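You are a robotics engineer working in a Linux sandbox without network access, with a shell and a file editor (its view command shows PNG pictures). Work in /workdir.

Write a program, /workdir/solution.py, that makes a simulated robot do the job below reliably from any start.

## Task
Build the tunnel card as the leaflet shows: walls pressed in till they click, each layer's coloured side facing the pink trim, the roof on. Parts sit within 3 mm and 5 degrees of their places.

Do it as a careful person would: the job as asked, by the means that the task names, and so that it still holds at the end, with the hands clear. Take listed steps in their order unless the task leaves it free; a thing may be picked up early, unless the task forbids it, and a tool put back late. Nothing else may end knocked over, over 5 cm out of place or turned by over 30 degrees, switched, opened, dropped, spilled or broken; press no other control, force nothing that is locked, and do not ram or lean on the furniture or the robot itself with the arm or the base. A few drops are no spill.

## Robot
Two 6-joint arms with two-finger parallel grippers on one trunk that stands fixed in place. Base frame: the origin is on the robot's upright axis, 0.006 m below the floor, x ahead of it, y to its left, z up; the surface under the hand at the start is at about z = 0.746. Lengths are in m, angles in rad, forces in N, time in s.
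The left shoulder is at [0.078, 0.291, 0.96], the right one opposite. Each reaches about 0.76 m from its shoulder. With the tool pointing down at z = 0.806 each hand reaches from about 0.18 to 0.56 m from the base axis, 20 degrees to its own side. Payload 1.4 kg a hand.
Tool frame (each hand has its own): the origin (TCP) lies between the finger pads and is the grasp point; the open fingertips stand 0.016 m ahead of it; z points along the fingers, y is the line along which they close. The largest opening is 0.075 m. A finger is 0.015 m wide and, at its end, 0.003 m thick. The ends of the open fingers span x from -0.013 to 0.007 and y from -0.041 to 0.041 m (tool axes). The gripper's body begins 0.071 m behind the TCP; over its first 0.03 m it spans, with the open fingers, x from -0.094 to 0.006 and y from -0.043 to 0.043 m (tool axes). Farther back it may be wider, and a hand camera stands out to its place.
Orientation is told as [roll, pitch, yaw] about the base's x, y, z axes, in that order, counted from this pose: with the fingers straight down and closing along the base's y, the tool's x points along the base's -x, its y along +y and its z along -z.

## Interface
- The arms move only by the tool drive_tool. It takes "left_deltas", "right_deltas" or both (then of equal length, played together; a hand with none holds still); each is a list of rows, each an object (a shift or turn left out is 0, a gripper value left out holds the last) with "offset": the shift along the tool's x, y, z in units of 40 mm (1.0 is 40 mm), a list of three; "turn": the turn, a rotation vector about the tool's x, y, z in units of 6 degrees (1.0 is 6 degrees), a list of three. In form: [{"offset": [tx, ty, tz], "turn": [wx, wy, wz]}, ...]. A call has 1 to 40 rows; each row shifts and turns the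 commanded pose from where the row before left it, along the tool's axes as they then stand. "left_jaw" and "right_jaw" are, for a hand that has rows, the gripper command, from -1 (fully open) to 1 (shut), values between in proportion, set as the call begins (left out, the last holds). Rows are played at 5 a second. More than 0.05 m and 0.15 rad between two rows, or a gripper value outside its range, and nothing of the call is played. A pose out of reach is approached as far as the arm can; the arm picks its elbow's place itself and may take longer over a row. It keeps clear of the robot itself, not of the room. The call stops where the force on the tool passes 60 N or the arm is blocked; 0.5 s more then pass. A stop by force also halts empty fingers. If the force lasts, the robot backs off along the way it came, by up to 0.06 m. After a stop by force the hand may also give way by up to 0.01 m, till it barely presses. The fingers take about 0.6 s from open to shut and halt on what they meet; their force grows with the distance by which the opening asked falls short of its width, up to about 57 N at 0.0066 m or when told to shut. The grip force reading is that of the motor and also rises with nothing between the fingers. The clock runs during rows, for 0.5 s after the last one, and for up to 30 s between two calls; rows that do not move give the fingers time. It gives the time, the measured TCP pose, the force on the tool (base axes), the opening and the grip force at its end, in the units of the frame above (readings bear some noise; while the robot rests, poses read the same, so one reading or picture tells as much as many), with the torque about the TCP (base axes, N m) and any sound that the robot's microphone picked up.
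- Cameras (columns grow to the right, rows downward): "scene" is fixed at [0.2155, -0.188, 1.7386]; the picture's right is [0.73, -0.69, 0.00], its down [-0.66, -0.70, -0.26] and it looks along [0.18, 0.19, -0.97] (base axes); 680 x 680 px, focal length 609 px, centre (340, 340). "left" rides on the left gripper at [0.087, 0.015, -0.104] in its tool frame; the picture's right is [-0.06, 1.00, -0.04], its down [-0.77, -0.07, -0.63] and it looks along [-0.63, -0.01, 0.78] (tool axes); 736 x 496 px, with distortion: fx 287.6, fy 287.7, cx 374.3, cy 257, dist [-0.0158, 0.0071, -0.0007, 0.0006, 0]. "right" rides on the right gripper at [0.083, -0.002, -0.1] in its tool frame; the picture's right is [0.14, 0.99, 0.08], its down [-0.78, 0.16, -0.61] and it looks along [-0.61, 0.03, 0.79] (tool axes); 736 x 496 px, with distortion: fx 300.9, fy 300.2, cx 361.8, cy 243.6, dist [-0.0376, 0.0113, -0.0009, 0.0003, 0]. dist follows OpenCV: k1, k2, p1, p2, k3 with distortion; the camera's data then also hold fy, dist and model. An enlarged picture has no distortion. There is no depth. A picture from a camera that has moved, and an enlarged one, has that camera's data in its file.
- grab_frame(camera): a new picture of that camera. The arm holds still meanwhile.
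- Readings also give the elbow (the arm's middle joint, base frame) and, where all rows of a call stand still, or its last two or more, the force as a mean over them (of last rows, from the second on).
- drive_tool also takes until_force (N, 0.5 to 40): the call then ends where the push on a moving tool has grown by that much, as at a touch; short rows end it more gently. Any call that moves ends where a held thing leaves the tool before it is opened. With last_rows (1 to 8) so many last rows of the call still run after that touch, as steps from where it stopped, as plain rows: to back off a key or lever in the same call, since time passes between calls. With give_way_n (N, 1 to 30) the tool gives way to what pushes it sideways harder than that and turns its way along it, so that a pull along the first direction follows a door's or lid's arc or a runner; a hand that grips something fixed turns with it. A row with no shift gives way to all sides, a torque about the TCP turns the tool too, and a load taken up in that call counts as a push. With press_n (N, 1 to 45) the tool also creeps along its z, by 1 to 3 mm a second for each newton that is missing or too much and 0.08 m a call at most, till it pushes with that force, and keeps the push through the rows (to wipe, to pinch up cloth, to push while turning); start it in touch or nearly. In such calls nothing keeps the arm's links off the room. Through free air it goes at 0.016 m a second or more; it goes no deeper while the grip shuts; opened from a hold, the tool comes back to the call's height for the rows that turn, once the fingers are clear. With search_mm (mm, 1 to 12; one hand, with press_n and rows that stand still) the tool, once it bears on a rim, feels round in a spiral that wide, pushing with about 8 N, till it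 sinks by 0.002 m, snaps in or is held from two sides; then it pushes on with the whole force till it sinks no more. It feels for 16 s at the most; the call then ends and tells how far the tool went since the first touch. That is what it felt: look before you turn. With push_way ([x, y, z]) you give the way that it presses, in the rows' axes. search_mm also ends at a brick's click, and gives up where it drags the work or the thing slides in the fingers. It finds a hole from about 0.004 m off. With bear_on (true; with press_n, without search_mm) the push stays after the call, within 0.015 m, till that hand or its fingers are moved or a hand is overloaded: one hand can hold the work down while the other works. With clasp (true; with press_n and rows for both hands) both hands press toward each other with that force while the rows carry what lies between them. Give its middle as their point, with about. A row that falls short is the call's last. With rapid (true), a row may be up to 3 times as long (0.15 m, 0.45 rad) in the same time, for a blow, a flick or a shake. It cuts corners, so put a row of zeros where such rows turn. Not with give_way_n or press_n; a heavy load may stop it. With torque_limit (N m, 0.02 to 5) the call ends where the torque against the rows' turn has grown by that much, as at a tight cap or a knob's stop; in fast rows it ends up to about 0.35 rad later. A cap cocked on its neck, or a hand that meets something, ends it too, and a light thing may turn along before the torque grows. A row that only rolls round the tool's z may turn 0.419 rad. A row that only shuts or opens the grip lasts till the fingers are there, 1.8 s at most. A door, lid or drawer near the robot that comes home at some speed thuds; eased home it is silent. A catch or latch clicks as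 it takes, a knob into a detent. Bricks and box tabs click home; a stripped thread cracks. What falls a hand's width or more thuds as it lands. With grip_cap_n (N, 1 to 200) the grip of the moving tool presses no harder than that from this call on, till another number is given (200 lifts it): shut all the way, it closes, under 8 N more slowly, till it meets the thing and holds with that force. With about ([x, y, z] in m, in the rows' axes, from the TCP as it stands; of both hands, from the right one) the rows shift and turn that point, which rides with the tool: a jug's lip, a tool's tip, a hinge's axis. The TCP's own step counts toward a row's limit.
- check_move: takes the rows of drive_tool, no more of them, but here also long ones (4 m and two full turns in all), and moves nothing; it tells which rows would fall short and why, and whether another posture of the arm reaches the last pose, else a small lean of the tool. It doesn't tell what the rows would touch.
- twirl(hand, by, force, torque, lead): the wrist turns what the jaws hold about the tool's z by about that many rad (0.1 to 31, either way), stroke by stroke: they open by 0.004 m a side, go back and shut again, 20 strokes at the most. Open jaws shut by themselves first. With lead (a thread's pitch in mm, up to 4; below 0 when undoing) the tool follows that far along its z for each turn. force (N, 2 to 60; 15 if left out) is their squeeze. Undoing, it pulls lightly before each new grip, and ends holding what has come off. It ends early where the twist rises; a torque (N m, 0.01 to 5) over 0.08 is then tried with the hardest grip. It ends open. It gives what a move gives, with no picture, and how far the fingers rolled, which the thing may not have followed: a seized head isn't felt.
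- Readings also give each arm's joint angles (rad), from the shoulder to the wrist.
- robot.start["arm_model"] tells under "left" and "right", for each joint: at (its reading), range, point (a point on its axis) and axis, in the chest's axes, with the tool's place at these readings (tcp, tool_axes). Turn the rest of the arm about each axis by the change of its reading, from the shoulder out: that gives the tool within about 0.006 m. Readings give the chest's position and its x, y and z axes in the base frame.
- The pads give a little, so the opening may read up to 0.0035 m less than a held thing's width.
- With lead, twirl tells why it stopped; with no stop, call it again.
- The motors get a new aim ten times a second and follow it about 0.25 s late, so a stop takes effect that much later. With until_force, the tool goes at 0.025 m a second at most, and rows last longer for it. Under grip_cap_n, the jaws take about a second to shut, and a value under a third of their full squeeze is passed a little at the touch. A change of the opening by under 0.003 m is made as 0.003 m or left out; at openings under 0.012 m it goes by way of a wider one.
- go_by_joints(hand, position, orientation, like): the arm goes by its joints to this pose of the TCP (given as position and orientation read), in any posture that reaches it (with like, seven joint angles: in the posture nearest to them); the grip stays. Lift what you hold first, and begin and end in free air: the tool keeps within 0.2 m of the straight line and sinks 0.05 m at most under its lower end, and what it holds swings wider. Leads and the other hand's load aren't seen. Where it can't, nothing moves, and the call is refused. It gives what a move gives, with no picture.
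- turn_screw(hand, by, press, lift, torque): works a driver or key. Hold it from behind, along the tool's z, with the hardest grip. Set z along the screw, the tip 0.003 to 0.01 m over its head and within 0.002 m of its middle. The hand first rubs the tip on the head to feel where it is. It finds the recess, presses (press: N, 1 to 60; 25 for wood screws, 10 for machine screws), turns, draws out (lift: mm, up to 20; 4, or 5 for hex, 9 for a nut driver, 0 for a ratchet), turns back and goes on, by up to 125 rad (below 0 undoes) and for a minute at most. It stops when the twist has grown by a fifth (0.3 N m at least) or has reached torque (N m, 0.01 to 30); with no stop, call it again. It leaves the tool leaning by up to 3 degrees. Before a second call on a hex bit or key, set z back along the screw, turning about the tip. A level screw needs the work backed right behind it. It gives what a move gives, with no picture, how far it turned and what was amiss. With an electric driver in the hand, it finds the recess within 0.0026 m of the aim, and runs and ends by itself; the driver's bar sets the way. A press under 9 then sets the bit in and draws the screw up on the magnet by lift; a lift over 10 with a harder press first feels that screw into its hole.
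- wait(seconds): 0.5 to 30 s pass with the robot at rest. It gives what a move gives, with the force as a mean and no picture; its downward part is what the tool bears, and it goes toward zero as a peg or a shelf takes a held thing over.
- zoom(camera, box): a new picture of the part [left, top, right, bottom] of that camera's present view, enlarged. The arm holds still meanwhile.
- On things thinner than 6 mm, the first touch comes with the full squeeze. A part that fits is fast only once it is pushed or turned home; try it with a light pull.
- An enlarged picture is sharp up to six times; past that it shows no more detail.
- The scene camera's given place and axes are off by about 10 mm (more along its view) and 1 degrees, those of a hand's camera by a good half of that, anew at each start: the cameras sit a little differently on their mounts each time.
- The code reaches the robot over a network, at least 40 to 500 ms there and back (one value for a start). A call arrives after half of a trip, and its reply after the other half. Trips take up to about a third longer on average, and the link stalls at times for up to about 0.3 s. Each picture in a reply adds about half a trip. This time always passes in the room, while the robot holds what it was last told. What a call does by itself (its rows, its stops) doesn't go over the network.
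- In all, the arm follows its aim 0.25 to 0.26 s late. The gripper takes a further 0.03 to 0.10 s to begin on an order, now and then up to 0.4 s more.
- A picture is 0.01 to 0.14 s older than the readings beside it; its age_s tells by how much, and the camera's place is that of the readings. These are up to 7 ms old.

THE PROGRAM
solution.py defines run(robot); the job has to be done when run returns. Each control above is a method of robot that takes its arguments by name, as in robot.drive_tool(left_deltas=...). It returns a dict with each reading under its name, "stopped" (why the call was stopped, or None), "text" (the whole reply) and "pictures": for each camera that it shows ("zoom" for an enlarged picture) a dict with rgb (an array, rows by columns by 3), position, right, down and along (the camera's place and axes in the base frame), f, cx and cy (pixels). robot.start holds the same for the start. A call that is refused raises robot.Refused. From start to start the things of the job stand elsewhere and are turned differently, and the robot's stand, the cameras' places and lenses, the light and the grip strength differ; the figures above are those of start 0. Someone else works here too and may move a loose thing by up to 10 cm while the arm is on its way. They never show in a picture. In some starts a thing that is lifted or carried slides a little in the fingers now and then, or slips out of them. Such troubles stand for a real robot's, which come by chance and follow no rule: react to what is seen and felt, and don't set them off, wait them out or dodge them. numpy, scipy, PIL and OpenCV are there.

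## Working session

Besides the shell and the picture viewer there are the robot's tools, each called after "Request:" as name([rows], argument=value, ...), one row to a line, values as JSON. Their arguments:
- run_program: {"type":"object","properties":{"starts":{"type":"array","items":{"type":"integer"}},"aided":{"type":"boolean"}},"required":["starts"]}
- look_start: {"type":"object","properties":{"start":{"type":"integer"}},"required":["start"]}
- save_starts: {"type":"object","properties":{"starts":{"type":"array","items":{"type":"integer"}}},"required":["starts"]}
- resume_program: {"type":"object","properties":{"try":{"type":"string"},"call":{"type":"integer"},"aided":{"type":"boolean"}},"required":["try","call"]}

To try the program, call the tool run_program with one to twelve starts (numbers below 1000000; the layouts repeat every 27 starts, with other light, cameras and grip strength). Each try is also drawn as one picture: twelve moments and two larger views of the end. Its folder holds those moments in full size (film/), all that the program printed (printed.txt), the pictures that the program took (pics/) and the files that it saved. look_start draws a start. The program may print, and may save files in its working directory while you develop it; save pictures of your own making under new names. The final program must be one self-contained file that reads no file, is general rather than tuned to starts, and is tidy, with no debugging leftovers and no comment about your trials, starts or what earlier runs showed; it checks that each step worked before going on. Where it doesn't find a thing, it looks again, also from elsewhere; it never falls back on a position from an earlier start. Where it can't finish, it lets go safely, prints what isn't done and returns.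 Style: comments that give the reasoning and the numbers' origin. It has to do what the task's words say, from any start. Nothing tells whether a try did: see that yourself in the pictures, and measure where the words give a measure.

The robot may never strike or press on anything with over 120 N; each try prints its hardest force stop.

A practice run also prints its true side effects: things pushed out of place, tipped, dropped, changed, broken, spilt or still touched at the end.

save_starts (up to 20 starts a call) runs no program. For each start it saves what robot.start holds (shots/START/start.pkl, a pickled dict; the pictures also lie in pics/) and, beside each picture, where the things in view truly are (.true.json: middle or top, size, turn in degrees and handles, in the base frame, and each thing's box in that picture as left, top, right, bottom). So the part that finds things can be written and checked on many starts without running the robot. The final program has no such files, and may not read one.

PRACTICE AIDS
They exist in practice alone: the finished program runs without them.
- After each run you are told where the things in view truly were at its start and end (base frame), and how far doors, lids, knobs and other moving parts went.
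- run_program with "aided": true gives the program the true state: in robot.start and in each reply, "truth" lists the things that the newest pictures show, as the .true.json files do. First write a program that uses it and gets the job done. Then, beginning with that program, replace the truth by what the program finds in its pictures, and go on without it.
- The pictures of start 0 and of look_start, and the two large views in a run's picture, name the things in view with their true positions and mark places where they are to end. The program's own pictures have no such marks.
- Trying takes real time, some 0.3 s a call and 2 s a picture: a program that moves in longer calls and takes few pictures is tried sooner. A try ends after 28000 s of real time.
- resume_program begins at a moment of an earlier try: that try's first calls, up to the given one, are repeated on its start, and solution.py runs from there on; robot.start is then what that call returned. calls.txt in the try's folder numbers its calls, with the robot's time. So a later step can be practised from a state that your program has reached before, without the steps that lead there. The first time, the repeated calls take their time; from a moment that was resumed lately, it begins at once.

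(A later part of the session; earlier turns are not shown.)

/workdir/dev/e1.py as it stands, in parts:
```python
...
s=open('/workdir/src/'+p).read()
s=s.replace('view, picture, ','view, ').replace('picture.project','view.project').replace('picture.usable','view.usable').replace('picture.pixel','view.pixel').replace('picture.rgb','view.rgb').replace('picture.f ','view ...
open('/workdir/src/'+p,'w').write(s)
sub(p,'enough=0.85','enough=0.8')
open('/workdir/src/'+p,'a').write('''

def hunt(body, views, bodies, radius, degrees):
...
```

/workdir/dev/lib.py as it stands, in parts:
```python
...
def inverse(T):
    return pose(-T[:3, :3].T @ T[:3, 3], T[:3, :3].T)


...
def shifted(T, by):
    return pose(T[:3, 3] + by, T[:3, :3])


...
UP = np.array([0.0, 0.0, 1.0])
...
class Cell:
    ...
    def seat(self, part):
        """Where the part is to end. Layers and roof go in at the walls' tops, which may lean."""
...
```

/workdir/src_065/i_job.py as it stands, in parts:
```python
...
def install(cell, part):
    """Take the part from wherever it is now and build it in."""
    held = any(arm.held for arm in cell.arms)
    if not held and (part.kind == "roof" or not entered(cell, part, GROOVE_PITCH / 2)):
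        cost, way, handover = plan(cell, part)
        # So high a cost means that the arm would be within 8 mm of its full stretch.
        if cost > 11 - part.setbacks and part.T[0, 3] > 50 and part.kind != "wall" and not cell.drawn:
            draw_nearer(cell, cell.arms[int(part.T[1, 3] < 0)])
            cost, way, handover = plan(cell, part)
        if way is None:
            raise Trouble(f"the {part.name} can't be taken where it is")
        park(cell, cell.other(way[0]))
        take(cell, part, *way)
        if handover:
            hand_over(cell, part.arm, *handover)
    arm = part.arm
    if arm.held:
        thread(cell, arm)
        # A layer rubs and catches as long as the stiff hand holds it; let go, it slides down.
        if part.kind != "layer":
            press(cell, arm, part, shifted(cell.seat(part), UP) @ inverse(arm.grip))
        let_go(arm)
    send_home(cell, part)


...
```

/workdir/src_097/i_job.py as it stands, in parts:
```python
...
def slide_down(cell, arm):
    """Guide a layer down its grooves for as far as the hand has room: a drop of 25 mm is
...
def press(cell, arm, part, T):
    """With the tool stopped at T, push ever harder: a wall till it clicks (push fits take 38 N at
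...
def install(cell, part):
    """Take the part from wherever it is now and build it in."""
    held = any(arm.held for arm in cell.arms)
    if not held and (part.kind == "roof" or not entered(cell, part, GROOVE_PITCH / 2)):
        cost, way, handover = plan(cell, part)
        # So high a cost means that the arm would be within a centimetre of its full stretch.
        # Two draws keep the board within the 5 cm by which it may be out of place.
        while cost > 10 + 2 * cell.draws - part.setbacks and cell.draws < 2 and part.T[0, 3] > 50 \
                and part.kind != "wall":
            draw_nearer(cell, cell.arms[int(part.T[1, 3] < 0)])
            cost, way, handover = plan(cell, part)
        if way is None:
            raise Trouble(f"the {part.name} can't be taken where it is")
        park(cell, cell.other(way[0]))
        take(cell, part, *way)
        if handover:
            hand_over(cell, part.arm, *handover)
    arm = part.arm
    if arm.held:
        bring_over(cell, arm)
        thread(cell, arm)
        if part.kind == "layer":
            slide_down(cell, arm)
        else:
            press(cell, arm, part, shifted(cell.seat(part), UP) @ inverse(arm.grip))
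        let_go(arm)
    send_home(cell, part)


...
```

```bash
cd /workdir && cat src/h_plan.py src/f_cell.py
```

```text
# ---------------------------------------------------------------------------------------------
# Choosing grasps. The board lies at the edge of the arms' reach, so the tool has to be tilted,
# and a part that one hand can take may have to be put in by the other.
# ---------------------------------------------------------------------------------------------

# T: the tool in the part's axes. width: what lies between the fingers. cost: how much worse than
# an upright grasp at the middle it is; costs are added up over a plan.
Grasp = namedtuple("Grasp", "T width cost")
HALF_TURN = pose(turn=UP * np.pi)
LIFT = 28       # takes a part out of its stand, which is 18 high, even if the arm trails


def wall_grasps():
    return [Grasp(pose((x, 0, 86), pointing(tilt, 0)), 12, tilt / 10 - x / 8)
            for tilt in range(0, 66, 5) for x in (-2, -12)]


def layer_grasps():
    """By the band above the window, with the tool tilted within the layer's plane; and with the
    fingers' thin ends, which fit between two layers. Past 66 degrees of tilt, the hand's own
    camera would look over the tunnel."""
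    return [Grasp(pose((0, y * side, 87), pointing(tilt, -90 * side)), 3,
                  abs(tilt) / 20 + (y / 35) ** 2 + (tilt < 0) + (y * tilt < 0))
            for side in (1, -1) for tilt in range(-38, 67, 8) for y in range(-51, 52, 17)]


def roof_grasps():
    """Across its width; or, where that is out of reach, by an end, with a finger in the window."""
    across = [Grasp(pose((0, y * side, z), pointing(tilt, -90 * side)), 59,
                    abs(tilt) / 20 + (y / 40) ** 2 + (z - 11) / 2 + (tilt < 0))
              for side in (1, -1) for tilt in range(-32, 57, 8) for y in range(-60, 61, 20)
              for z in (11, 13) if y * tilt >= 0]
    ends = [Grasp(pose((-tilt / 3, y, z), pointing(tilt, 0)), 25, 5 + tilt / 20 + (z - 11) / 2)
            for y in (-62.5, 62.5) for tilt in range(0, 49, 8) for z in (13, 18)]
    return across + ends


def gape(grasp):
    """The opening with which to come at a part."""
    return min(grasp.width + 20, 75)


def effort(cell, arm, poses, opening, **others):
    """A cost that grows as reach or room get tight at any of these tool poses."""
    reach = min(arm.joints_for(T)[1] for T in poses)
    if reach < 3:
        return np.inf
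    room = min(cell.clearance(arm, T, opening, **others) for T in poses)
    return 40 / reach + 8 / room if room > 1.2 else np.inf


def approach(T):
    """From where the hand comes to a grasp: half from above, half along its fingers."""
    return shifted(T, 30 * (UP - T[:3, 2]))


def ways_to_take(cell, part):
    """Cost, arm, grasp and the part's pose for each way to take the part."""
    ways = []
    for arm, grasp, turn in product(cell.arms, part.grasps, part.turns):
        T = part.T @ turn @ grasp.T
        cost = effort(cell, arm, [T, shifted(T, LIFT * UP), approach(T)], gape(grasp))
        ways.append((cost, arm, grasp, part.T @ turn))
    return [way for way in ways if way[0] < np.inf]


def effort_to_put(cell, arm, part, grasp):
    """From above its opening down to its seat or, for a layer, to where it may jam."""
    poses = [shifted(cell.seat(part), height * UP) @ grasp.T
             for height in (part.rim + 16, max(part.rim - 45, 0))]
    return effort(cell, arm, poses, grasp.width + 8, ignore=[part]) + grasp.cost


def meeting_place(cell, part, giver, given, taker, grasp):
    """A pose of the part, in free air, at which one hand can take it from the other."""
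    beside = giver.hand(given.T, given.width + 12)
    centres, radii = taker.hand(grasp.T, gape(grasp))
    if (cdist(centres, beside[0]) - beside[1] - radii[:, None]).min() < 8:
        return None
    places = []
    for step in cell.random.normal((-70, 0, 150, 0, -0.2, 0), (60, 70, 25, .2, .25, .25), (150, 6)):
        P = pose(step[:3], step[3:])
        reach = min(arm.joints_for(T)[1] for arm, g in ((giver, given), (taker, grasp))
                    for T in (P @ g.T, approach(P @ g.T)))
        places.append((min(reach, 40) - 20 * np.linalg.norm(step[3:]), P))
    for merit, P in sorted(places, key=lambda place: -place[0])[:30]:
        if merit > 5 and min(cell.clearance(arm, P @ g.T, gape(g), grip=(part, inverse(g.T)))
                             for arm, g in ((giver, given), (taker, grasp))) > 25:
            return P
    return None


def plan(cell, part):
    """The least cost, that way to take the part, and a handover (pose, new grasp) if needed."""
    takes = ways_to_take(cell, part)
    plans = [(way[0] + effort_to_put(cell, way[1], part, way[2]), way, None) for way in takes]
    if min([cost for cost, _, _ in plans], default=np.inf) > 14:
        puts = [(effort_to_put(cell, arm, part, grasp), arm, grasp)
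                for arm, grasp in product(cell.arms, part.grasps)]
        plans += [(way[0] + way[2].cost / 2 + cost + 6, way, grasp)
                  for way in takes for cost, arm, grasp in puts if arm is not way[1]]
    # After a setback, chance has a say, so that the same thing is not tried over and over.
    plans.sort(key=lambda entry: entry[0] + part.setbacks * cell.random.normal())
    for cost, way, grasp in plans:
        if cost == np.inf:
            break
        arm = way[1]
        place = None if grasp is None else meeting_place(cell, part, arm, way[2], cell.other(arm), grasp)
        if grasp is None or place is not None:
            LOG('plan', part.name, cost, arm.name, GR(way[2].T), *(('HAND', GR(grasp.T), SIX(place)) if grasp else ()))  # DEV
            return cost, way[1:], grasp and (place, grasp)
    return np.inf, None, None


class Cell:
    """The robot and what it knows of the board and the things on it."""

    def __init__(self, robot):
        self.robot, self.state = robot, robot.start
        self.random = np.random.default_rng(0)
        # Till it is seen, the board is taken to lie in the middle of both arms' reach.
        self.stand, self.scale = inverse(pose((460, 0, 750))), 0.96
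        self.arms = [Arm(self, "left"), Arm(self, "right")]
        self.board = Body(np.eye(4), board_shape(), "board")
        self.base = Body(np.eye(4), base_shape(), "base")
        self.parts, self.clicks = [], 0
        self.popped = False             # whether a wall has been heard to come unclicked
        self.draws = 0                  # how often the board has been drawn nearer
        self.sightings = []             # (arm, joint readings, its camera's pose as seen)

    def note(self, reply):
        self.state = reply
        heard = reply["text"].partition("heard")[2]
        self.clicks += "snap" in heard or "click" in heard
        self.popped |= "pop" in heard
        for arm in self.arms:
            if arm.held:
                arm.held.T = arm.tool() @ arm.grip
        return reply

    def other(self, arm):
        return self.arms[arm is self.arms[0]]

    def bodies(self):
        return [self.board, self.base] + self.parts

    def built(self):
        return [part for part in self.parts if part.placed]

    def seat(self, part):
        """Where the part is to end. Layers and roof go in at the walls' tops, which may lean."""
        T = self.base.T @ part.place
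        walls = [wall for wall in self.built() if wall.kind == "wall"]
        if part.kind == "wall" or len(walls) < 2:
            return T
        left, right = (carry(inverse(self.base.T) @ wall.T, WALL_HEIGHT * UP) for wall in walls)
        x, y = (left + right)[:2] / 2 - (SLOT_X, 0)
        return stepped(T, (x, y, 0, 0, 0, (right[0] - left[0]) / (2 * SLOT_Y)))

    # ----- learning the arms' errors

    def calibrate(self):
        """Fit the board's place, the kit's size and both arms' errors to all sightings."""
        # How large each may be: the board lies level; the joints' zeros are off by degrees.
        arm_slack = [3, 3, 3, .006, .006, .006, .02, .02, .02, .05, .05, .05,
                     1e-6, .001, .001, .004, .004, 1e-6, 1, 1, 1, .005, .005, .005]
        slack = np.r_[0.05, 300, 300, 30, 0.002, 0.002, 0.3, arm_slack, arm_slack]
        noise = np.array([0.6, 0.6, 0.6, 0.003, 0.003, 0.003])
        for _ in range(2):
            J, misses = (np.array(x) / noise[:, None] for x in
                         zip(*(self.sighting_error(*s) for s in self.sightings)))
            level = Rotation.from_matrix(self.stand[:3, :3]).as_rotvec()[:2]
            now = np.r_[self.scale - 0.96, 0, 0, self.stand[2, 3] + 750, level, 0,
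                        np.ravel([arm.errors for arm in self.arms])]
            weight = np.ones(len(J))
            for _ in range(4):
                A, b = (J * weight[:, None, None]).reshape(-1, len(slack)), misses.ravel()
                step = np.linalg.solve(A.T @ J.reshape(A.shape) + np.diag(slack ** -2),
                                       A.T @ b - now / slack ** 2)
                weight = 1 / (1 + ((misses[..., 0] - J @ step) ** 2).mean(1) / 4)
            self.scale += step[0]
            self.stand = stepped(np.eye(4), step[1:7]) @ self.stand
            for arm, change in zip(self.arms, step[7:].reshape(2, 4, 6)):
                arm.errors += change

    def sighting_error(self, arm, q, camera):
        """How the modelled tool moves with each unknown, and how far it is from the seen one."""
        foot = arm.foot()
        T, pivots, axes, loads = arm.chain(q + arm.joint_errors(q))
        T, pivots, axes = stepped(foot @ T, arm.errors[3]), carry(foot, pivots), axes @ foot[:3, :3].T
        joints = np.r_[np.cross(axes, T[:3, 3] - pivots).T, axes.T]
        own = np.c_[motion(foot @ pose((60, 300 * arm.side, 960)), T[:3, 3]),
                    joints, joints * loads, motion(T, T[:3, 3])]
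        J = np.c_[np.r_[-camera[:3, 3], 0, 0, 0], motion(np.eye(4), T[:3, 3]),
                  own * (arm is self.arms[0]), own * (arm is self.arms[1])]
        step = step_between(T, scaled(camera, self.scale) @ inverse(arm.mount))
        return J, (step.reshape(2, 3) @ T[:3, :3].T).reshape(6, 1)

    def learn(self, arm, view):
        """Take in where a picture has shown the arm's camera to be."""
        q = arm.solve(arm.reading())[0]
        self.sightings = [s for s in self.sightings
                          if s[0] is not arm or np.abs(s[1] - q).max() > 0.05]
        self.sightings.append((arm, q, view.T))
        kept = self.other(arm).camera()
        self.calibrate()
        self.pin(arm, view.T)
        if self.other(arm).sighted():
            self.pin(self.other(arm), kept)

    def pin(self, arm, camera):
        arm.rest = np.zeros(6)
        seen = scaled(camera, self.scale) @ inverse(arm.mount)
        arm.rest = step_between(scaled(arm.tool(), self.scale), seen)

    # ----- pictures

    def photograph(self, camera, T, points=None):
        """A picture from a camera that is at T; enlarged, if it need only show these points."""
        if points is None:
            view = View(T, self.robot.grab_frame(camera=camera)["pictures"][camera])
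        else:
            whole = View(T, self.robot.start["pictures"][camera])
            uv = np.clip(whole.project(carry(inverse(T), points)), 0, whole.size)
            half = whole.size / 2 * np.clip(((np.ptp(uv, axis=0) + 20) / whole.size).max(), 0.2, 1)
            middle = np.clip((uv.min(0) + uv.max(0)) / 2, half, whole.size - half)
            box = [int(v) for v in (*(middle - half), *(middle + half))]
            view = View(T, self.robot.zoom(camera=camera, box=box)["pictures"]["zoom"])
        for arm in self.arms:
            view.cover(*arm.balls())
        return view

    def find_board(self, view, mm, degrees):
        """Place a camera whose pose is only roughly known. Gives the share of edges found."""
        start, results = view.T, [(0, view.T)]
        while len(results) < 7 and results[-1][0] < 0.8:
            view.T = start
            place_by_colour(view, self.bodies(), mm, degrees, self.random)
            view.expect(view.T, 20, 5)
            found = fit([view], self.bodies(), [self.board, self.base], [view], WIDE)
            results.append((found[self.board], view.T))
        found, view.T = best(results)
        return found

    def find_parts(self, view):
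        """The same for a picture that shows little of the board: by all that stands on it."""
        resting = [body for body in self.bodies() if all(body is not arm.held for arm in self.arms)]
        start, results = view.T, [(0, view.T)]
        while len(results) < 40 and results[-1][0] < 0.72:
            step = self.random.normal(size=6) * [1, 1, 1, .002, .002, .002] * min(len(results) / 3, 5)
            view.expect(stepped(start, step), 8, 1.5)
            results.append((fit([view], self.bodies(), resting, [view], WIDE)["all"], view.T))
        LOG('  by parts', np.sort([r[0] for r in results])[-8:])  # DEV
        found, view.T = best(results)
        return found

    def glance(self, arm):
        """A picture from a hand, with its camera placed by what is in it. A true fit finds over
        0.65 of the edges; one that is a grid square off, under 0.56."""
        view = self.photograph(arm.name, arm.camera())
        if arm.sighted():
            means = (lambda: fit([view], self.bodies(), [self.board], [view])[self.board],
                     lambda: self.find_board(view, 10, 2), lambda: self.find_parts(view))
        else:
            slack = ((25, 25, 15), 3) if self.sightings else ((45, 70, 20), (3, 3, 6))
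            means = (lambda: self.find_board(view, *slack),)
        for place in means:
            view.expect(arm.camera(), 2, 0.5)
            found = place()
            LOG('glance' if found > 0.62 else '  wide', arm.name, found, SIX(inverse(arm.camera()) @ view.T), self.scale)  # DEV
            # An arm that has been sighted errs by 12 mm at most, so a leap needs better evidence.
            leap = arm.sighted() and np.linalg.norm((view.T - arm.camera())[:3, 3]) > 25
            if found > (0.8 if leap else 0.62):
                view.sure = True
                self.learn(arm, view)
                return view
        view.T = arm.camera()
        return view

    def calibrate_mount(self, arm):
        """The camera's given place is some millimetres off; the fingers in its picture tell how."""
        view = View(np.eye(4), self.robot.grab_frame(camera=arm.name)["pictures"][arm.name])
        fingers = Body(np.eye(4), finger_shape(arm.opening()))
        fingers.expect(inverse(arm.mount), 6, 0.6)
        search(fingers, [view], [], self.random)
        found = fit([view], [], [fingers], [fingers], (4, 3, 2, 1.5))[fingers]
        LOG('mount', arm.name, found, step_between(fingers.expected, fingers.T) / [1, 1, 1, DEG, DEG, DEG])  # DEV
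        if found > 0.75:
            arm.mount = inverse(fingers.T)
        return found > 0.75

    # ----- keeping clear

    def clearance(self, arm, T, opening=None, ignore=(), beside=None, grip=None):
        """The least gap between the hand at T, with what it holds, and all else. The other arm,
        given as balls, is kept 15 mm farther off than things are."""
        centres, radii = arm.balls(T, opening)
        if grip is not None:
            part, G = grip
            hull = carry(T @ G, part.shape.hull)
            centres, radii = np.r_[centres, hull], np.r_[radii, np.zeros(len(hull))]
            ignore = (*ignore, part)
        x, z = centres[:, 0], centres[:, 2]
        # The leaflet stands at least 15 mm behind the board and leans back by over 25 degrees.
        gaps = [z - radii, (165 - x) * 0.9 + z * 0.42 - radii]
        for body in self.bodies():
            if body not in ignore:
                p, boxes = carry(inverse(body.T), centres)[:, None], body.shape.boxes
                outside = np.maximum(np.maximum(boxes[:, :3] - p, p - boxes[:, 3:]), 0)
                gaps.append(np.sqrt((outside ** 2).sum(2).min(1)) - radii)
        if beside is not None:
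            gaps.append((cdist(centres, beside[0]) - beside[1]).min(1) - radii - 15)
        return np.min(gaps)

    def travel(self, arm, goal, opening=None):
        """Move to a pose by a way that is in reach and clear of everything."""
        start, beside = arm.tool(), self.other(arm).balls()
        grip = (arm.held, arm.grip) if arm.held else None
        widths = [arm.opening()] + ([] if opening is None else [opening])

        def room(T):
            return min(self.clearance(arm, T, w, beside=beside, grip=grip) for w in widths)

        # Less than the gap asked for is kept only close to an end that itself has less.
        ends = [(T[:3, 3], room(T), arm.joints_for(T)[1]) for T in (start, goal)]

        def free(A, B, keep):
            for T in between(A, B, 10):
                need = min(keep, *(gap - 1 + keep / 100 * np.linalg.norm(T[:3, 3] - p)
                                   for p, gap, _ in ends))
                if arm.joints_for(T)[1] < min(4, *(e[2] - 1 for e in ends)) or room(T) < need:
                    return False
            return True

        for keep, way in self.ways(arm, start, goal):
            if all(free(A, B, keep) for A, B in zip([start] + way, way + [goal])):
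                LOG('travel', arm.name, keep, len(way), goal[:3, 3])  # DEV
                arm.move(*way, goal, pace=18 if arm.held else 30, opening=opening)
                return arm.arrive()
        raise Trouble(f"no free way for the {arm.name} arm")

    def ways(self, arm, start, goal):
        """The gap to keep and the poses to pass: none, then over the top, then ever wider
        detours. The wider gap allows for a part that slides down in the fingers."""
        for keep in (24, 12):
            yield keep, []
            for back, up in product((0, 40, 80), (0, 20, 45, 80, 120)):
                z = max(start[2, 3], goal[2, 3]) + up
                yield keep, [shifted(T, (-back, 0, z - T[2, 3])) for T in (start, goal)]
        q = (arm.joints_for(start)[0] + arm.joints_for(goal)[0]) / 2
        middle = scaled(arm.foot() @ arm.chain(q)[0], 1 / self.scale)
        for spread in np.linspace(0, 1, 150):
            a, b, c = self.random.normal((-30, 20 * arm.side, 50), 50, (3, 3)) * spread
            yield 12, [shifted(start, a * [0.4, 0.4, 1]), shifted(middle, 1.5 * b),
                       shifted(goal, c * [0.4, 0.4, 1])]
```

```bash
cd /workdir && cat src/e_arm.py; cat dev/drops.py; cat dev/hooks.py; cat build.py
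```

```text
# ---------------------------------------------------------------------------------------------
# The arms. Their readings are off by degrees, so each picture of the board from a hand is also
# used to learn where that arm truly is for given readings.
# ---------------------------------------------------------------------------------------------

class Trouble(Exception):
    """A step did not work; the state of things has to be looked at anew."""


# The chain of robot.start["arm_model"], with the upper arm upright, the forearm level and the
# tool pointing down (mm, in the arm's own plane).
SQUARE = np.array([0, 0, 90, 90, 90, 0]) * DEG
PIVOTS = np.array([(60, 0, 919), (80, 0, 960), (80, 0, 1224), (325, 0, 1284), (325, 0, 1210),
                   (325, 0, 1175)], float)
TOOL_DOWN = np.diag([-1.0, 1.0, -1.0])
UPPER_ARM, FOREARM, FOREARM_RISE = 264, np.hypot(245, 60), np.arctan2(60, 245)
# Rough places and masses (kg) of the links, and the sag (rad per N m) that their weight causes.
LINKS = np.array([(80, 0, 1090, 1.4), (210, 0, 1270, 1), (345, 0, 1240, 0.45),
                  (325, 0, 1190, 0.35), (325, 0, 1130, 0.6)])
SAG = np.array([0, 1, 0.7, 8, 13, 0]) / 1000
# How far each motor falls behind its command (rad per N m), as the readings show under load.
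GIVE = np.array([3, 2.6, 2.3, 77, 85, 85]) / 1000


@lru_cache(None)
def hand_balls(opening):
    """Balls (x, y, z, radius; tool axes, true mm) that fill out the fingers and the gripper."""
    balls = []
    for z in (15, 11, 7, 2, -4, -11, -20, -30, -40):
        r = np.interp(z, (-44, -12, 16), (21.5, 8, 2.8)) / 2
        back = np.interp(z, (-45, -35, -20, 16), (-94, -65, -43, -7))
        for x in np.linspace(back + r, 6 - r, int((6 - back) / (2 * r + 2)) + 1):
            balls += [(x, side * (opening / 2 + r), z, r) for side in (-1, 1)]
    wide = max(43, opening / 2 + 24) - 13
    balls += [(x, y, -63, 15) for x in np.linspace(-81, -7, 5) for y in np.linspace(-wide, wide, 5)]
    return np.array(balls + [(-44, 0, z, 31) for z in (-95, -120, -145)] + [(-84, 0, -88, 17)])


class Arm:
    """One arm. Tool poses that go in and out are true poses in board axes."""

    def __init__(self, cell, name):
        self.cell, self.name = cell, name
        self.side = 1 if name == "left" else -1
        self.axes = np.array([(0, 0, -self.side), (0, 1, 0), (0, 1, 0), (0, 1, 0),
                              (self.side, 0, 0), (0, 0, self.side)], float)
        self.range = np.delete(cell.robot.start["arm_model"][name]["range"], 2, 0)
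        self.mount = inverse(self.reading()) @ camera_pose(cell.robot.start["pictures"][name])
        self.command = self.reading()   # the sum of all rows so far; the tool trails it
        self.trust = 20                 # on how many readings in free air that sum rests
        # Learnt errors: of the arm's foot, the joints' zeros, their sag, and the tool.
        self.errors = np.zeros((4, 6))
        self.rest = np.zeros(6)         # what these leave unexplained in the latest picture
        self.held = self.grip = None    # a part, and its pose in the tool's axes as last seen

    # ----- geometry

    def chain(self, q):
        """The tool's pose (robot's base frame, mm) and each link's motion for joint angles."""
        T, links = pose((0, 300 * self.side, 0)), []
        for pivot, axis, angle in zip(PIVOTS, self.axes, q - SQUARE):
            R = cv2.Rodrigues(axis * angle)[0]
            T = T @ pose(pivot - R @ pivot, R)
            links.append(T)
        links = np.array(links)
        pivots = np.einsum("nij,nj->ni", links[:, :3, :3], PIVOTS) + links[:, :3, 3]
        axes = np.einsum("nij,nj->ni", links[:, :3, :3], self.axes)
        masses = np.einsum("nij,nj->ni", links[1:, :3, :3], LINKS[:, :3]) + links[1:, :3, 3]
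        levers = masses[None] - pivots[:, None]
        turning = levers[..., 0] * axes[:, 1:2] - levers[..., 1] * axes[:, :1]
        loads = np.triu(turning, -1) @ LINKS[:, 3] * 9.81e-3
        return T @ pose((281, 0, 1043.7), TOOL_DOWN), pivots, axes, loads

    def solve(self, T):
        """Joint angles (elbow up) for a tool pose, and the millimetres of reach to spare."""
        wrist = carry(T, (-44, 0, -166.3)) - (60, 300 * self.side, 960)
        heading = np.arctan2(wrist[1], wrist[0])
        out = np.array([np.cos(heading), np.sin(heading), 0])
        x, y, z = T[:3, :3].T
        lean, pitch = np.arcsin(z[1] * out[0] - z[0] * out[1]), np.arctan2(z @ out, -z[2])
        r, h = wrist @ out - 20 - 74 * np.sin(pitch), wrist[2] + 74 * np.cos(pitch)
        bend = (r * r + h * h - UPPER_ARM ** 2 - FOREARM ** 2) / (2 * UPPER_ARM * FOREARM)
        bend = np.arccos(np.clip(bend, -1, 1))
        lift = np.arctan2(r, h) - np.arctan2(FOREARM * np.sin(bend),
                                             UPPER_ARM + FOREARM * np.cos(bend))
        inward = -out * np.cos(pitch) - UP * np.sin(pitch)
        q = [-self.side * heading, lift, bend + FOREARM_RISE,
             np.pi - pitch - lift - bend - FOREARM_RISE, np.pi / 2 + self.side * lean,
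             self.side * np.arctan2(y @ inward, x @ inward)]
        return np.array(q), UPPER_ARM + FOREARM - np.hypot(r, h)

    def reading(self):
        state = self.cell.state
        R = Rotation.from_euler("xyz", state[self.name + "_orientation"]).as_matrix()
        return pose(np.array(state[self.name + "_position"]) * 1000, R @ TOOL_DOWN)

    def opening(self):
        return self.cell.state[self.name + "_opening"] * 1000

    def pushed(self):
        """Whether the hand rests on something. In free air, friction feigns up to 14 N sideways,
        but under 4 N upward and 0.2 N m."""
        force, torque = (self.cell.state[self.name + key] for key in ("_force", "_wrist_torque"))
        return force[2] > 6.5 or np.linalg.norm(force) > 20 or np.linalg.norm(torque) > 0.6

    def sighted(self):
        return any(arm is self for arm, _, _ in self.cell.sightings)

    def foot(self):
        """The robot's base frame as this arm has it, in board axes and true millimetres."""
        shoulder = pose((60, 300 * self.side, 960))
        return stepped(self.cell.stand @ shoulder, self.errors[0]) @ inverse(shoulder)

    def joint_errors(self, q):
        return self.errors[1] + (SAG + self.errors[2]) * self.chain(q)[3]

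    def tool(self):
        """Where the tool is now."""
        q = self.solve(self.reading())[0]
        T = self.foot() @ self.chain(q + self.joint_errors(q))[0]
        return scaled(stepped(T, self.errors[3] + self.rest), 1 / self.cell.scale)

    def limits(self):
        """The least and greatest readings: where a joint's zero is off, so are its stops."""
        low, high = self.range.T
        return np.maximum(low, low - 1.1 * self.errors[1]), np.minimum(high, high - 1.1 * self.errors[1])

    def joints_for(self, T):
        """The joint readings at which the tool is at T, and how freely the arm gets there: the
        reach to spare in mm, where a joint 0.01 rad from its limit counts as 1.5 mm."""
        T = scaled(T, self.cell.scale) @ inverse(stepped(np.eye(4), self.errors[3] + self.rest))
        q, spare = self.solve(inverse(self.foot()) @ T)
        q = q - self.joint_errors(q - self.errors[1])
        low, high = self.limits()
        return q, min(spare, 150 * np.r_[q - low, high - q].min())

    def camera(self, T=None):
        return (self.tool() if T is None else T) @ scaled(self.mount, 1 / self.cell.scale)

    def hand(self, T, opening):
        """Centres and radii of balls that fill out the hand and its camera with the tool at T."""
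        # The housing's radius is 21 mm; so far from the fingertips it strays more than they do.
        housing = carry(self.mount, (0, 0, -16))
        stalk = np.linspace((-15, 0, housing[2]), housing, 7)
        hand = np.r_[hand_balls(round(opening)), np.c_[stalk, [9] * 6 + [27]]] / self.cell.scale
        return carry(T, hand[:, :3]), hand[:, 3]

    def balls(self, T=None, opening=None):
        """The same for the whole arm; as it stands now, unless told otherwise."""
        T = self.tool() if T is None else T
        centres, radii = self.hand(T, self.opening() if opening is None else opening)
        pivots = self.chain(self.joints_for(T)[0])[1]
        limbs = np.r_[np.linspace(*pivots[1:3], 6), np.linspace(*pivots[2:4], 7), pivots[4:5]]
        return (np.r_[centres, carry(self.foot(), limbs) / self.cell.scale],
                np.r_[radii, [45] * 13, 60])

    # ----- moving

    def drive(self, steps, opening=None):
        call = {self.name + "_deltas": [{"offset": (step[:3] / 40).tolist(),
                                         "turn": (step[3:] / (6 * DEG)).tolist()} for step in steps]}
        if opening is not None:
            call[self.name + "_jaw"] = float(np.clip(1 - opening / 37.5, -1, 1))
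        reply = self.cell.note(self.cell.robot.drive_tool(**call))
        for step in steps:
            self.command = stepped(self.command, step)
        if reply["stopped"] or "out of reach" in reply["text"]:
            self.command, self.trust = self.reading(), 0
        if reply["stopped"]:
            raise Trouble(f"the {self.name} arm was {reply['stopped']}")

    def arrive(self):
        """After a move through free air, the tool lies within 6 mm and a degree of its command.
        Where the robot has cut a move short, this is how the sum of the rows is set right."""
        if self.pushed():
            raise Trouble(f"the {self.name} hand has run into something")
        lag = step_between(self.command, self.reading())
        self.trust = 1 + self.trust * (np.linalg.norm(lag * [1, 1, 1, 250, 250, 250]) < 10)
        self.command = stepped(self.command, lag / self.trust)

    def set_jaws(self, opening):
        self.drive(np.zeros((4, 6)), opening)

    def follow(self, aims, start, opening=None):
        """Drive through these poses, given as readings, counting the rows from the start pose."""
        aims = [start] + [T for A, B in zip([start] + aims, aims) for T in between(A, B, 36)]
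        steps = [step_between(A, B) for A, B in zip(aims, aims[1:])]
        for first in range(0, len(steps), 39):
            self.drive(steps[first:first + 39] + [np.zeros(6)], opening)

    def move(self, *poses, pace=30, nudge=False, opening=None):
        """Drive the tool through these poses, at so many mm a row; it ends about 2 mm off.
        A nudge adds the way from here to there to the command, and so keeps earlier corrections."""
        low, high = self.limits()
        aims = [self.chain(np.clip(self.joints_for(T)[0], low + 0.01, high - 0.01))[0]
                for A, B in zip((self.tool(), *poses), poses) for T in between(A, B, pace)]
        self.follow(aims, self.reading() if nudge else self.command, opening)

    def bear_down(self, T, point, forces):
        """With the tool stopped at T, push straight down through a point with each of these
        forces in turn. The wrist is thirty times as soft as the shoulder, so a command straight
        down would push sideways too; each joint is sent as far ahead as it will give.
        Tells how far from T the tool has got."""
        q = self.joints_for(T)[0]
        pivots, axes = self.chain(q + self.joint_errors(q))[1:3]
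        levers = np.cross(axes, pivots - carry(inverse(self.foot()), point * self.cell.scale))
        loads = np.outer(forces, levers[:, 2] / 1000)
        self.follow([self.chain(q + (GIVE + SAG) * load)[0] for load in loads], self.command)
        return np.linalg.norm((self.reading() - self.chain(q + SAG * loads[-1])[0])[:3, 3])

    def settle(self, T, within=1.3):
        """The soft joints stop short or go too far, so what is left is driven again."""
        for _ in range(4):
            step = step_between(self.tool(), T)
            if np.linalg.norm(step * [1, 1, 1, 60, 60, 60]) < within or self.pushed():
                return
            self.move(stepped(self.tool(), 0.8 * step), nudge=True)


def camera_pose(data):
    R = Rotation.from_matrix(np.c_[data["right"], data["down"], data["along"]]).as_matrix()
    return pose(np.array(data["position"]) * 1000, R)


def pointing(tilt, towards, flip=False):
    """Tool axes with the fingers tilted from straight down towards a compass direction (degrees
    from x). The camera trails below the fingers, or with flip it rides above them."""
    R = Rotation.from_euler("ZY", (towards, -tilt), degrees=True).as_matrix() @ TOOL_DOWN
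    return R * [-1, -1, 1] if flip else R
import sys,glob,re,collections
for r in sys.argv[1:]:
  S=collections.defaultdict(list)
  for run in sorted(glob.glob('/workdir/runs/%s_start*'%r)):
    cur=None;D=collections.defaultdict(str)
    for l in open(run+'/log.txt'):
        m=re.match(r'\d+ \d+s plan (\w+) layer',l)
        if m: cur=m[1]
        m=re.match(r'\d+ \d+s PLACED (\w+) layer [\d.]+ \[(.*?)\]',l)
        if m: D[m[1]]+='%d>'%round(float(m[2].split()[2]))
        if 'pop' in l and 'heard' in l: D[cur]+='POP'
    for k,v in D.items(): S[k].append(v.rstrip('>')[:24])
  for k,v in S.items(): print(r,k,*v)
import sys,pickle,glob,re
for r in sys.argv[1:]:
  for run in sorted(glob.glob('/workdir/runs/%s_start*'%r)):
    f=open(run+'/calls.pkl','rb'); tilt={}
    while True:
        try: c=pickle.load(f)
        except EOFError: break
        t=c[3].get('truth',[]); t=t['things'] if isinstance(t,dict) else t
        for x in t:
            if 'card base' in x['name']: tilt[c[0]]=x['tilt']
    out=[]
    for l in open(run+'/log.txt'):
        m=re.match(r'(\d+) \d+s CAUGHT (\w+) .* (\d+):\S+$',l)
        if m:
            n=int(m[1]); out.append('%s%s@%d:%s'%(m[2][:2],m[3],n,''.join('%x'%min(tilt[k],15) if k in tilt else '.' for k in range(n,n+9,2))))
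    print(run[-12:],'max',max(tilt.values(),default=-1),*out)
import sys,re,glob
# build.py final | dev [extra files]
mode=sys.argv[1]; files=sorted(glob.glob('/workdir/src/*.py')); s=''
for f in files:
    s+=open(f).read()
    if f.endswith('a_base.py') and mode!='final': s+=open('/workdir/dev/log.py').read()
if mode=='final': s=''.join(l for l in s.splitlines(True) if not l.rstrip().endswith('# DEV'))
for f in sys.argv[2:]: s+='\n'+open(f).read()
open('/workdir/solution.py' if mode!='lib' else '/workdir/dev/lib.py','w').write(s); compile(s,'solution.py','exec')
```

```bash
cd /workdir/dev && python3 hooks.py 084 085 086 087 088 089 090 091 092 093 094 095 096 097 2>&1 | cut -c1-200
```

```text
Traceback (most recent call last):
  File "/workdir/dev/hooks.py", line 4, in <module>
    f=open(run+'/calls.pkl','rb'); tilt={}
FileNotFoundError: [Errno 2] No such file or directory: '/workdir/runs/084_start156/calls.pkl'
```

```bash
cd /workdir && for r in 074 081 084 092 095 096 097; do for d in runs/${r}_start*; do echo -n "$(basename $d): "; grep -hE "^[0-9]+ [0-9]+s (CAUGHT|SLID)" $d/log.txt 2>/dev/null | awk '{printf "%s%s ", substr($3,1,1), substr($4,1,2)}'; echo; done; done 2>&1 | cut -c1-160
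```

```text
074_start120: Sor Spu Ste Spi Scr 
074_start121: Sor Cpu Cpu Spu Ste Spi Scr 
074_start124: Sor Cpu Spu Cte Cte Ste Spi Scr 
074_start135: Sor Spu Ste Cpi Spi Scr 
074_start136: Sor Cpu Cpu Spu Ste Spi Scr 
074_start137: Sor Cpu Spu Cte Cte Cte Cte Ste Spi Scr 
074_start138: Sor Spu Ste Cpi Spi Scr 
074_start139: Sor Spu Cte Ste Spi Scr 
074_start140: Sor Spu Ste Spi Scr 
074_start141: Sor Spu Cte Ste Spi Scr 
074_start142: Sor Spu Ste Spi Scr 
074_start143: Sor Spu Ste Spi Scr 
081_start144: Sor Spu Ste Spi Scr 
081_start145: Sor Cpu Spu Ste Spi Scr 
081_start146: Sor Spu Ste Spi Scr 
081_start147: Sor Spu Cte Ste Spi Scr 
081_start148: Sor Cpu Spu Cte Cte Ste Spi Scr 
081_start149: Sor Cpu Cpu Cpu Spu Cte Cte Ste Spi Scr 
081_start150: Sor Spu Ste Spi Scr 
081_start151: Sor Cpu Spu Ste Spi Scr 
081_start152: Sor Cpu Cpu Spu Ste Spi Scr 
081_start153: Sor Cpu Spu Ste Spi Scr 
081_start154: Sor Spu Ste Spi Scr 
081_start155: Sor Spu Ste Spi Scr 
084_start156: 
084_start157: 
084_start158: 
084_start159: 
084_start160: 
084_start161: 
084_start162: 
084_start163: 
084_start164: 
084_start165: 
084_start166: 
084_start167: 
092_start127: Sor Spu Cte Ste Spi Scr 
092_start128: Sor Spu Cte Ste Spi Scr 
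092_start160: Cor Sor Cpu Spu Ste Spi Scr 
092_start169: Sor Spu Ste Spi Scr 
092_start170: Sor Spu Ste Spi Scr 
092_start171: Sor Cpu Spu Ste Cpi Spi Scr 
092_start172: Sor Cpu Cpu Cpu Cpu Spu Ste Spi Scr 
092_start174: Sor Spu Ste Spi Scr 
092_start176: Sor Cpu Spu Ste Spi Scr 
092_start178: Sor 
092_start180: Sor Spu Ste Cpi Spi Scr 
092_start189: Sor Cpu Spu Ste Spi Scr 
095_start124: 
096_start124: 
097_start124: Sor Cpu Cpu Cpu Cpu Cpu Spu Ste Spi Scr 
097_start128: Sor Cpu Cpu Cpu Cpu Cpu Spu Cte Cte Ste Cpi Spi Scr 
097_start145: Sor Spu Ste Spi Scr 
097_start148: Sor Cpu Cpu Spu Ste Cpi Spi Scr 
097_start149: Sor Cpu Cpu Spu Cte Ste Cpi Spi Scr 
097_start151: Sor Cpu Cpu Cpu Cpu Cpu Spu Cte Ste Cpi Spi Scr 
097_start152: Sor Cpu Spu Cte Ste Spi Scr 
097_start172: Cor Sor Spu Ste Spi Scr 
097_start180: Sor Cpu Cpu Spu Cte Ste Spi Scr 
097_start97: Sor Spu Ste Spi Scr 
```

```bash
cd /workdir && cat dev/ed.py && python3 - <<'E'
import re
p='src/i_job.py'; s=open(p).read()
old='''        if part.kind == "layer":
            slide_down(cell, arm)
        else:
            press(cell, arm, part, shifted(cell.seat(part), UP) @ inverse(arm.grip))
'''
new='''        if part.kind != "layer":
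            press(cell, arm, part, shifted(cell.seat(part), UP) @ inverse(arm.grip))
        elif part.name != "purple layer":
            slide_down(cell, arm)
'''
assert old in s
open(p,'w').write(s.replace(old,new))
E
python3 build.py dev; grep -h "heard" runs/062_start1*/log.txt | sed 's/.*heard//' | cut -c1-40 | sort | uniq -c
```

```text
def sub(p,old,new,cnt=1):
    p='/workdir/src/'+p; s=open(p).read(); assert old in s,(p,old); open(p,'w').write(s.replace(old,new,cnt))
def cut(p,a,b,new):
    p='/workdir/src/'+p; s=open(p).read(); i=s.index(a); j=s.index(b,i+1) if b else len(s); open(p,'w').write(s[:i]+new+s[j:])
      1 : pop'] None
     24 : snap'] None
```

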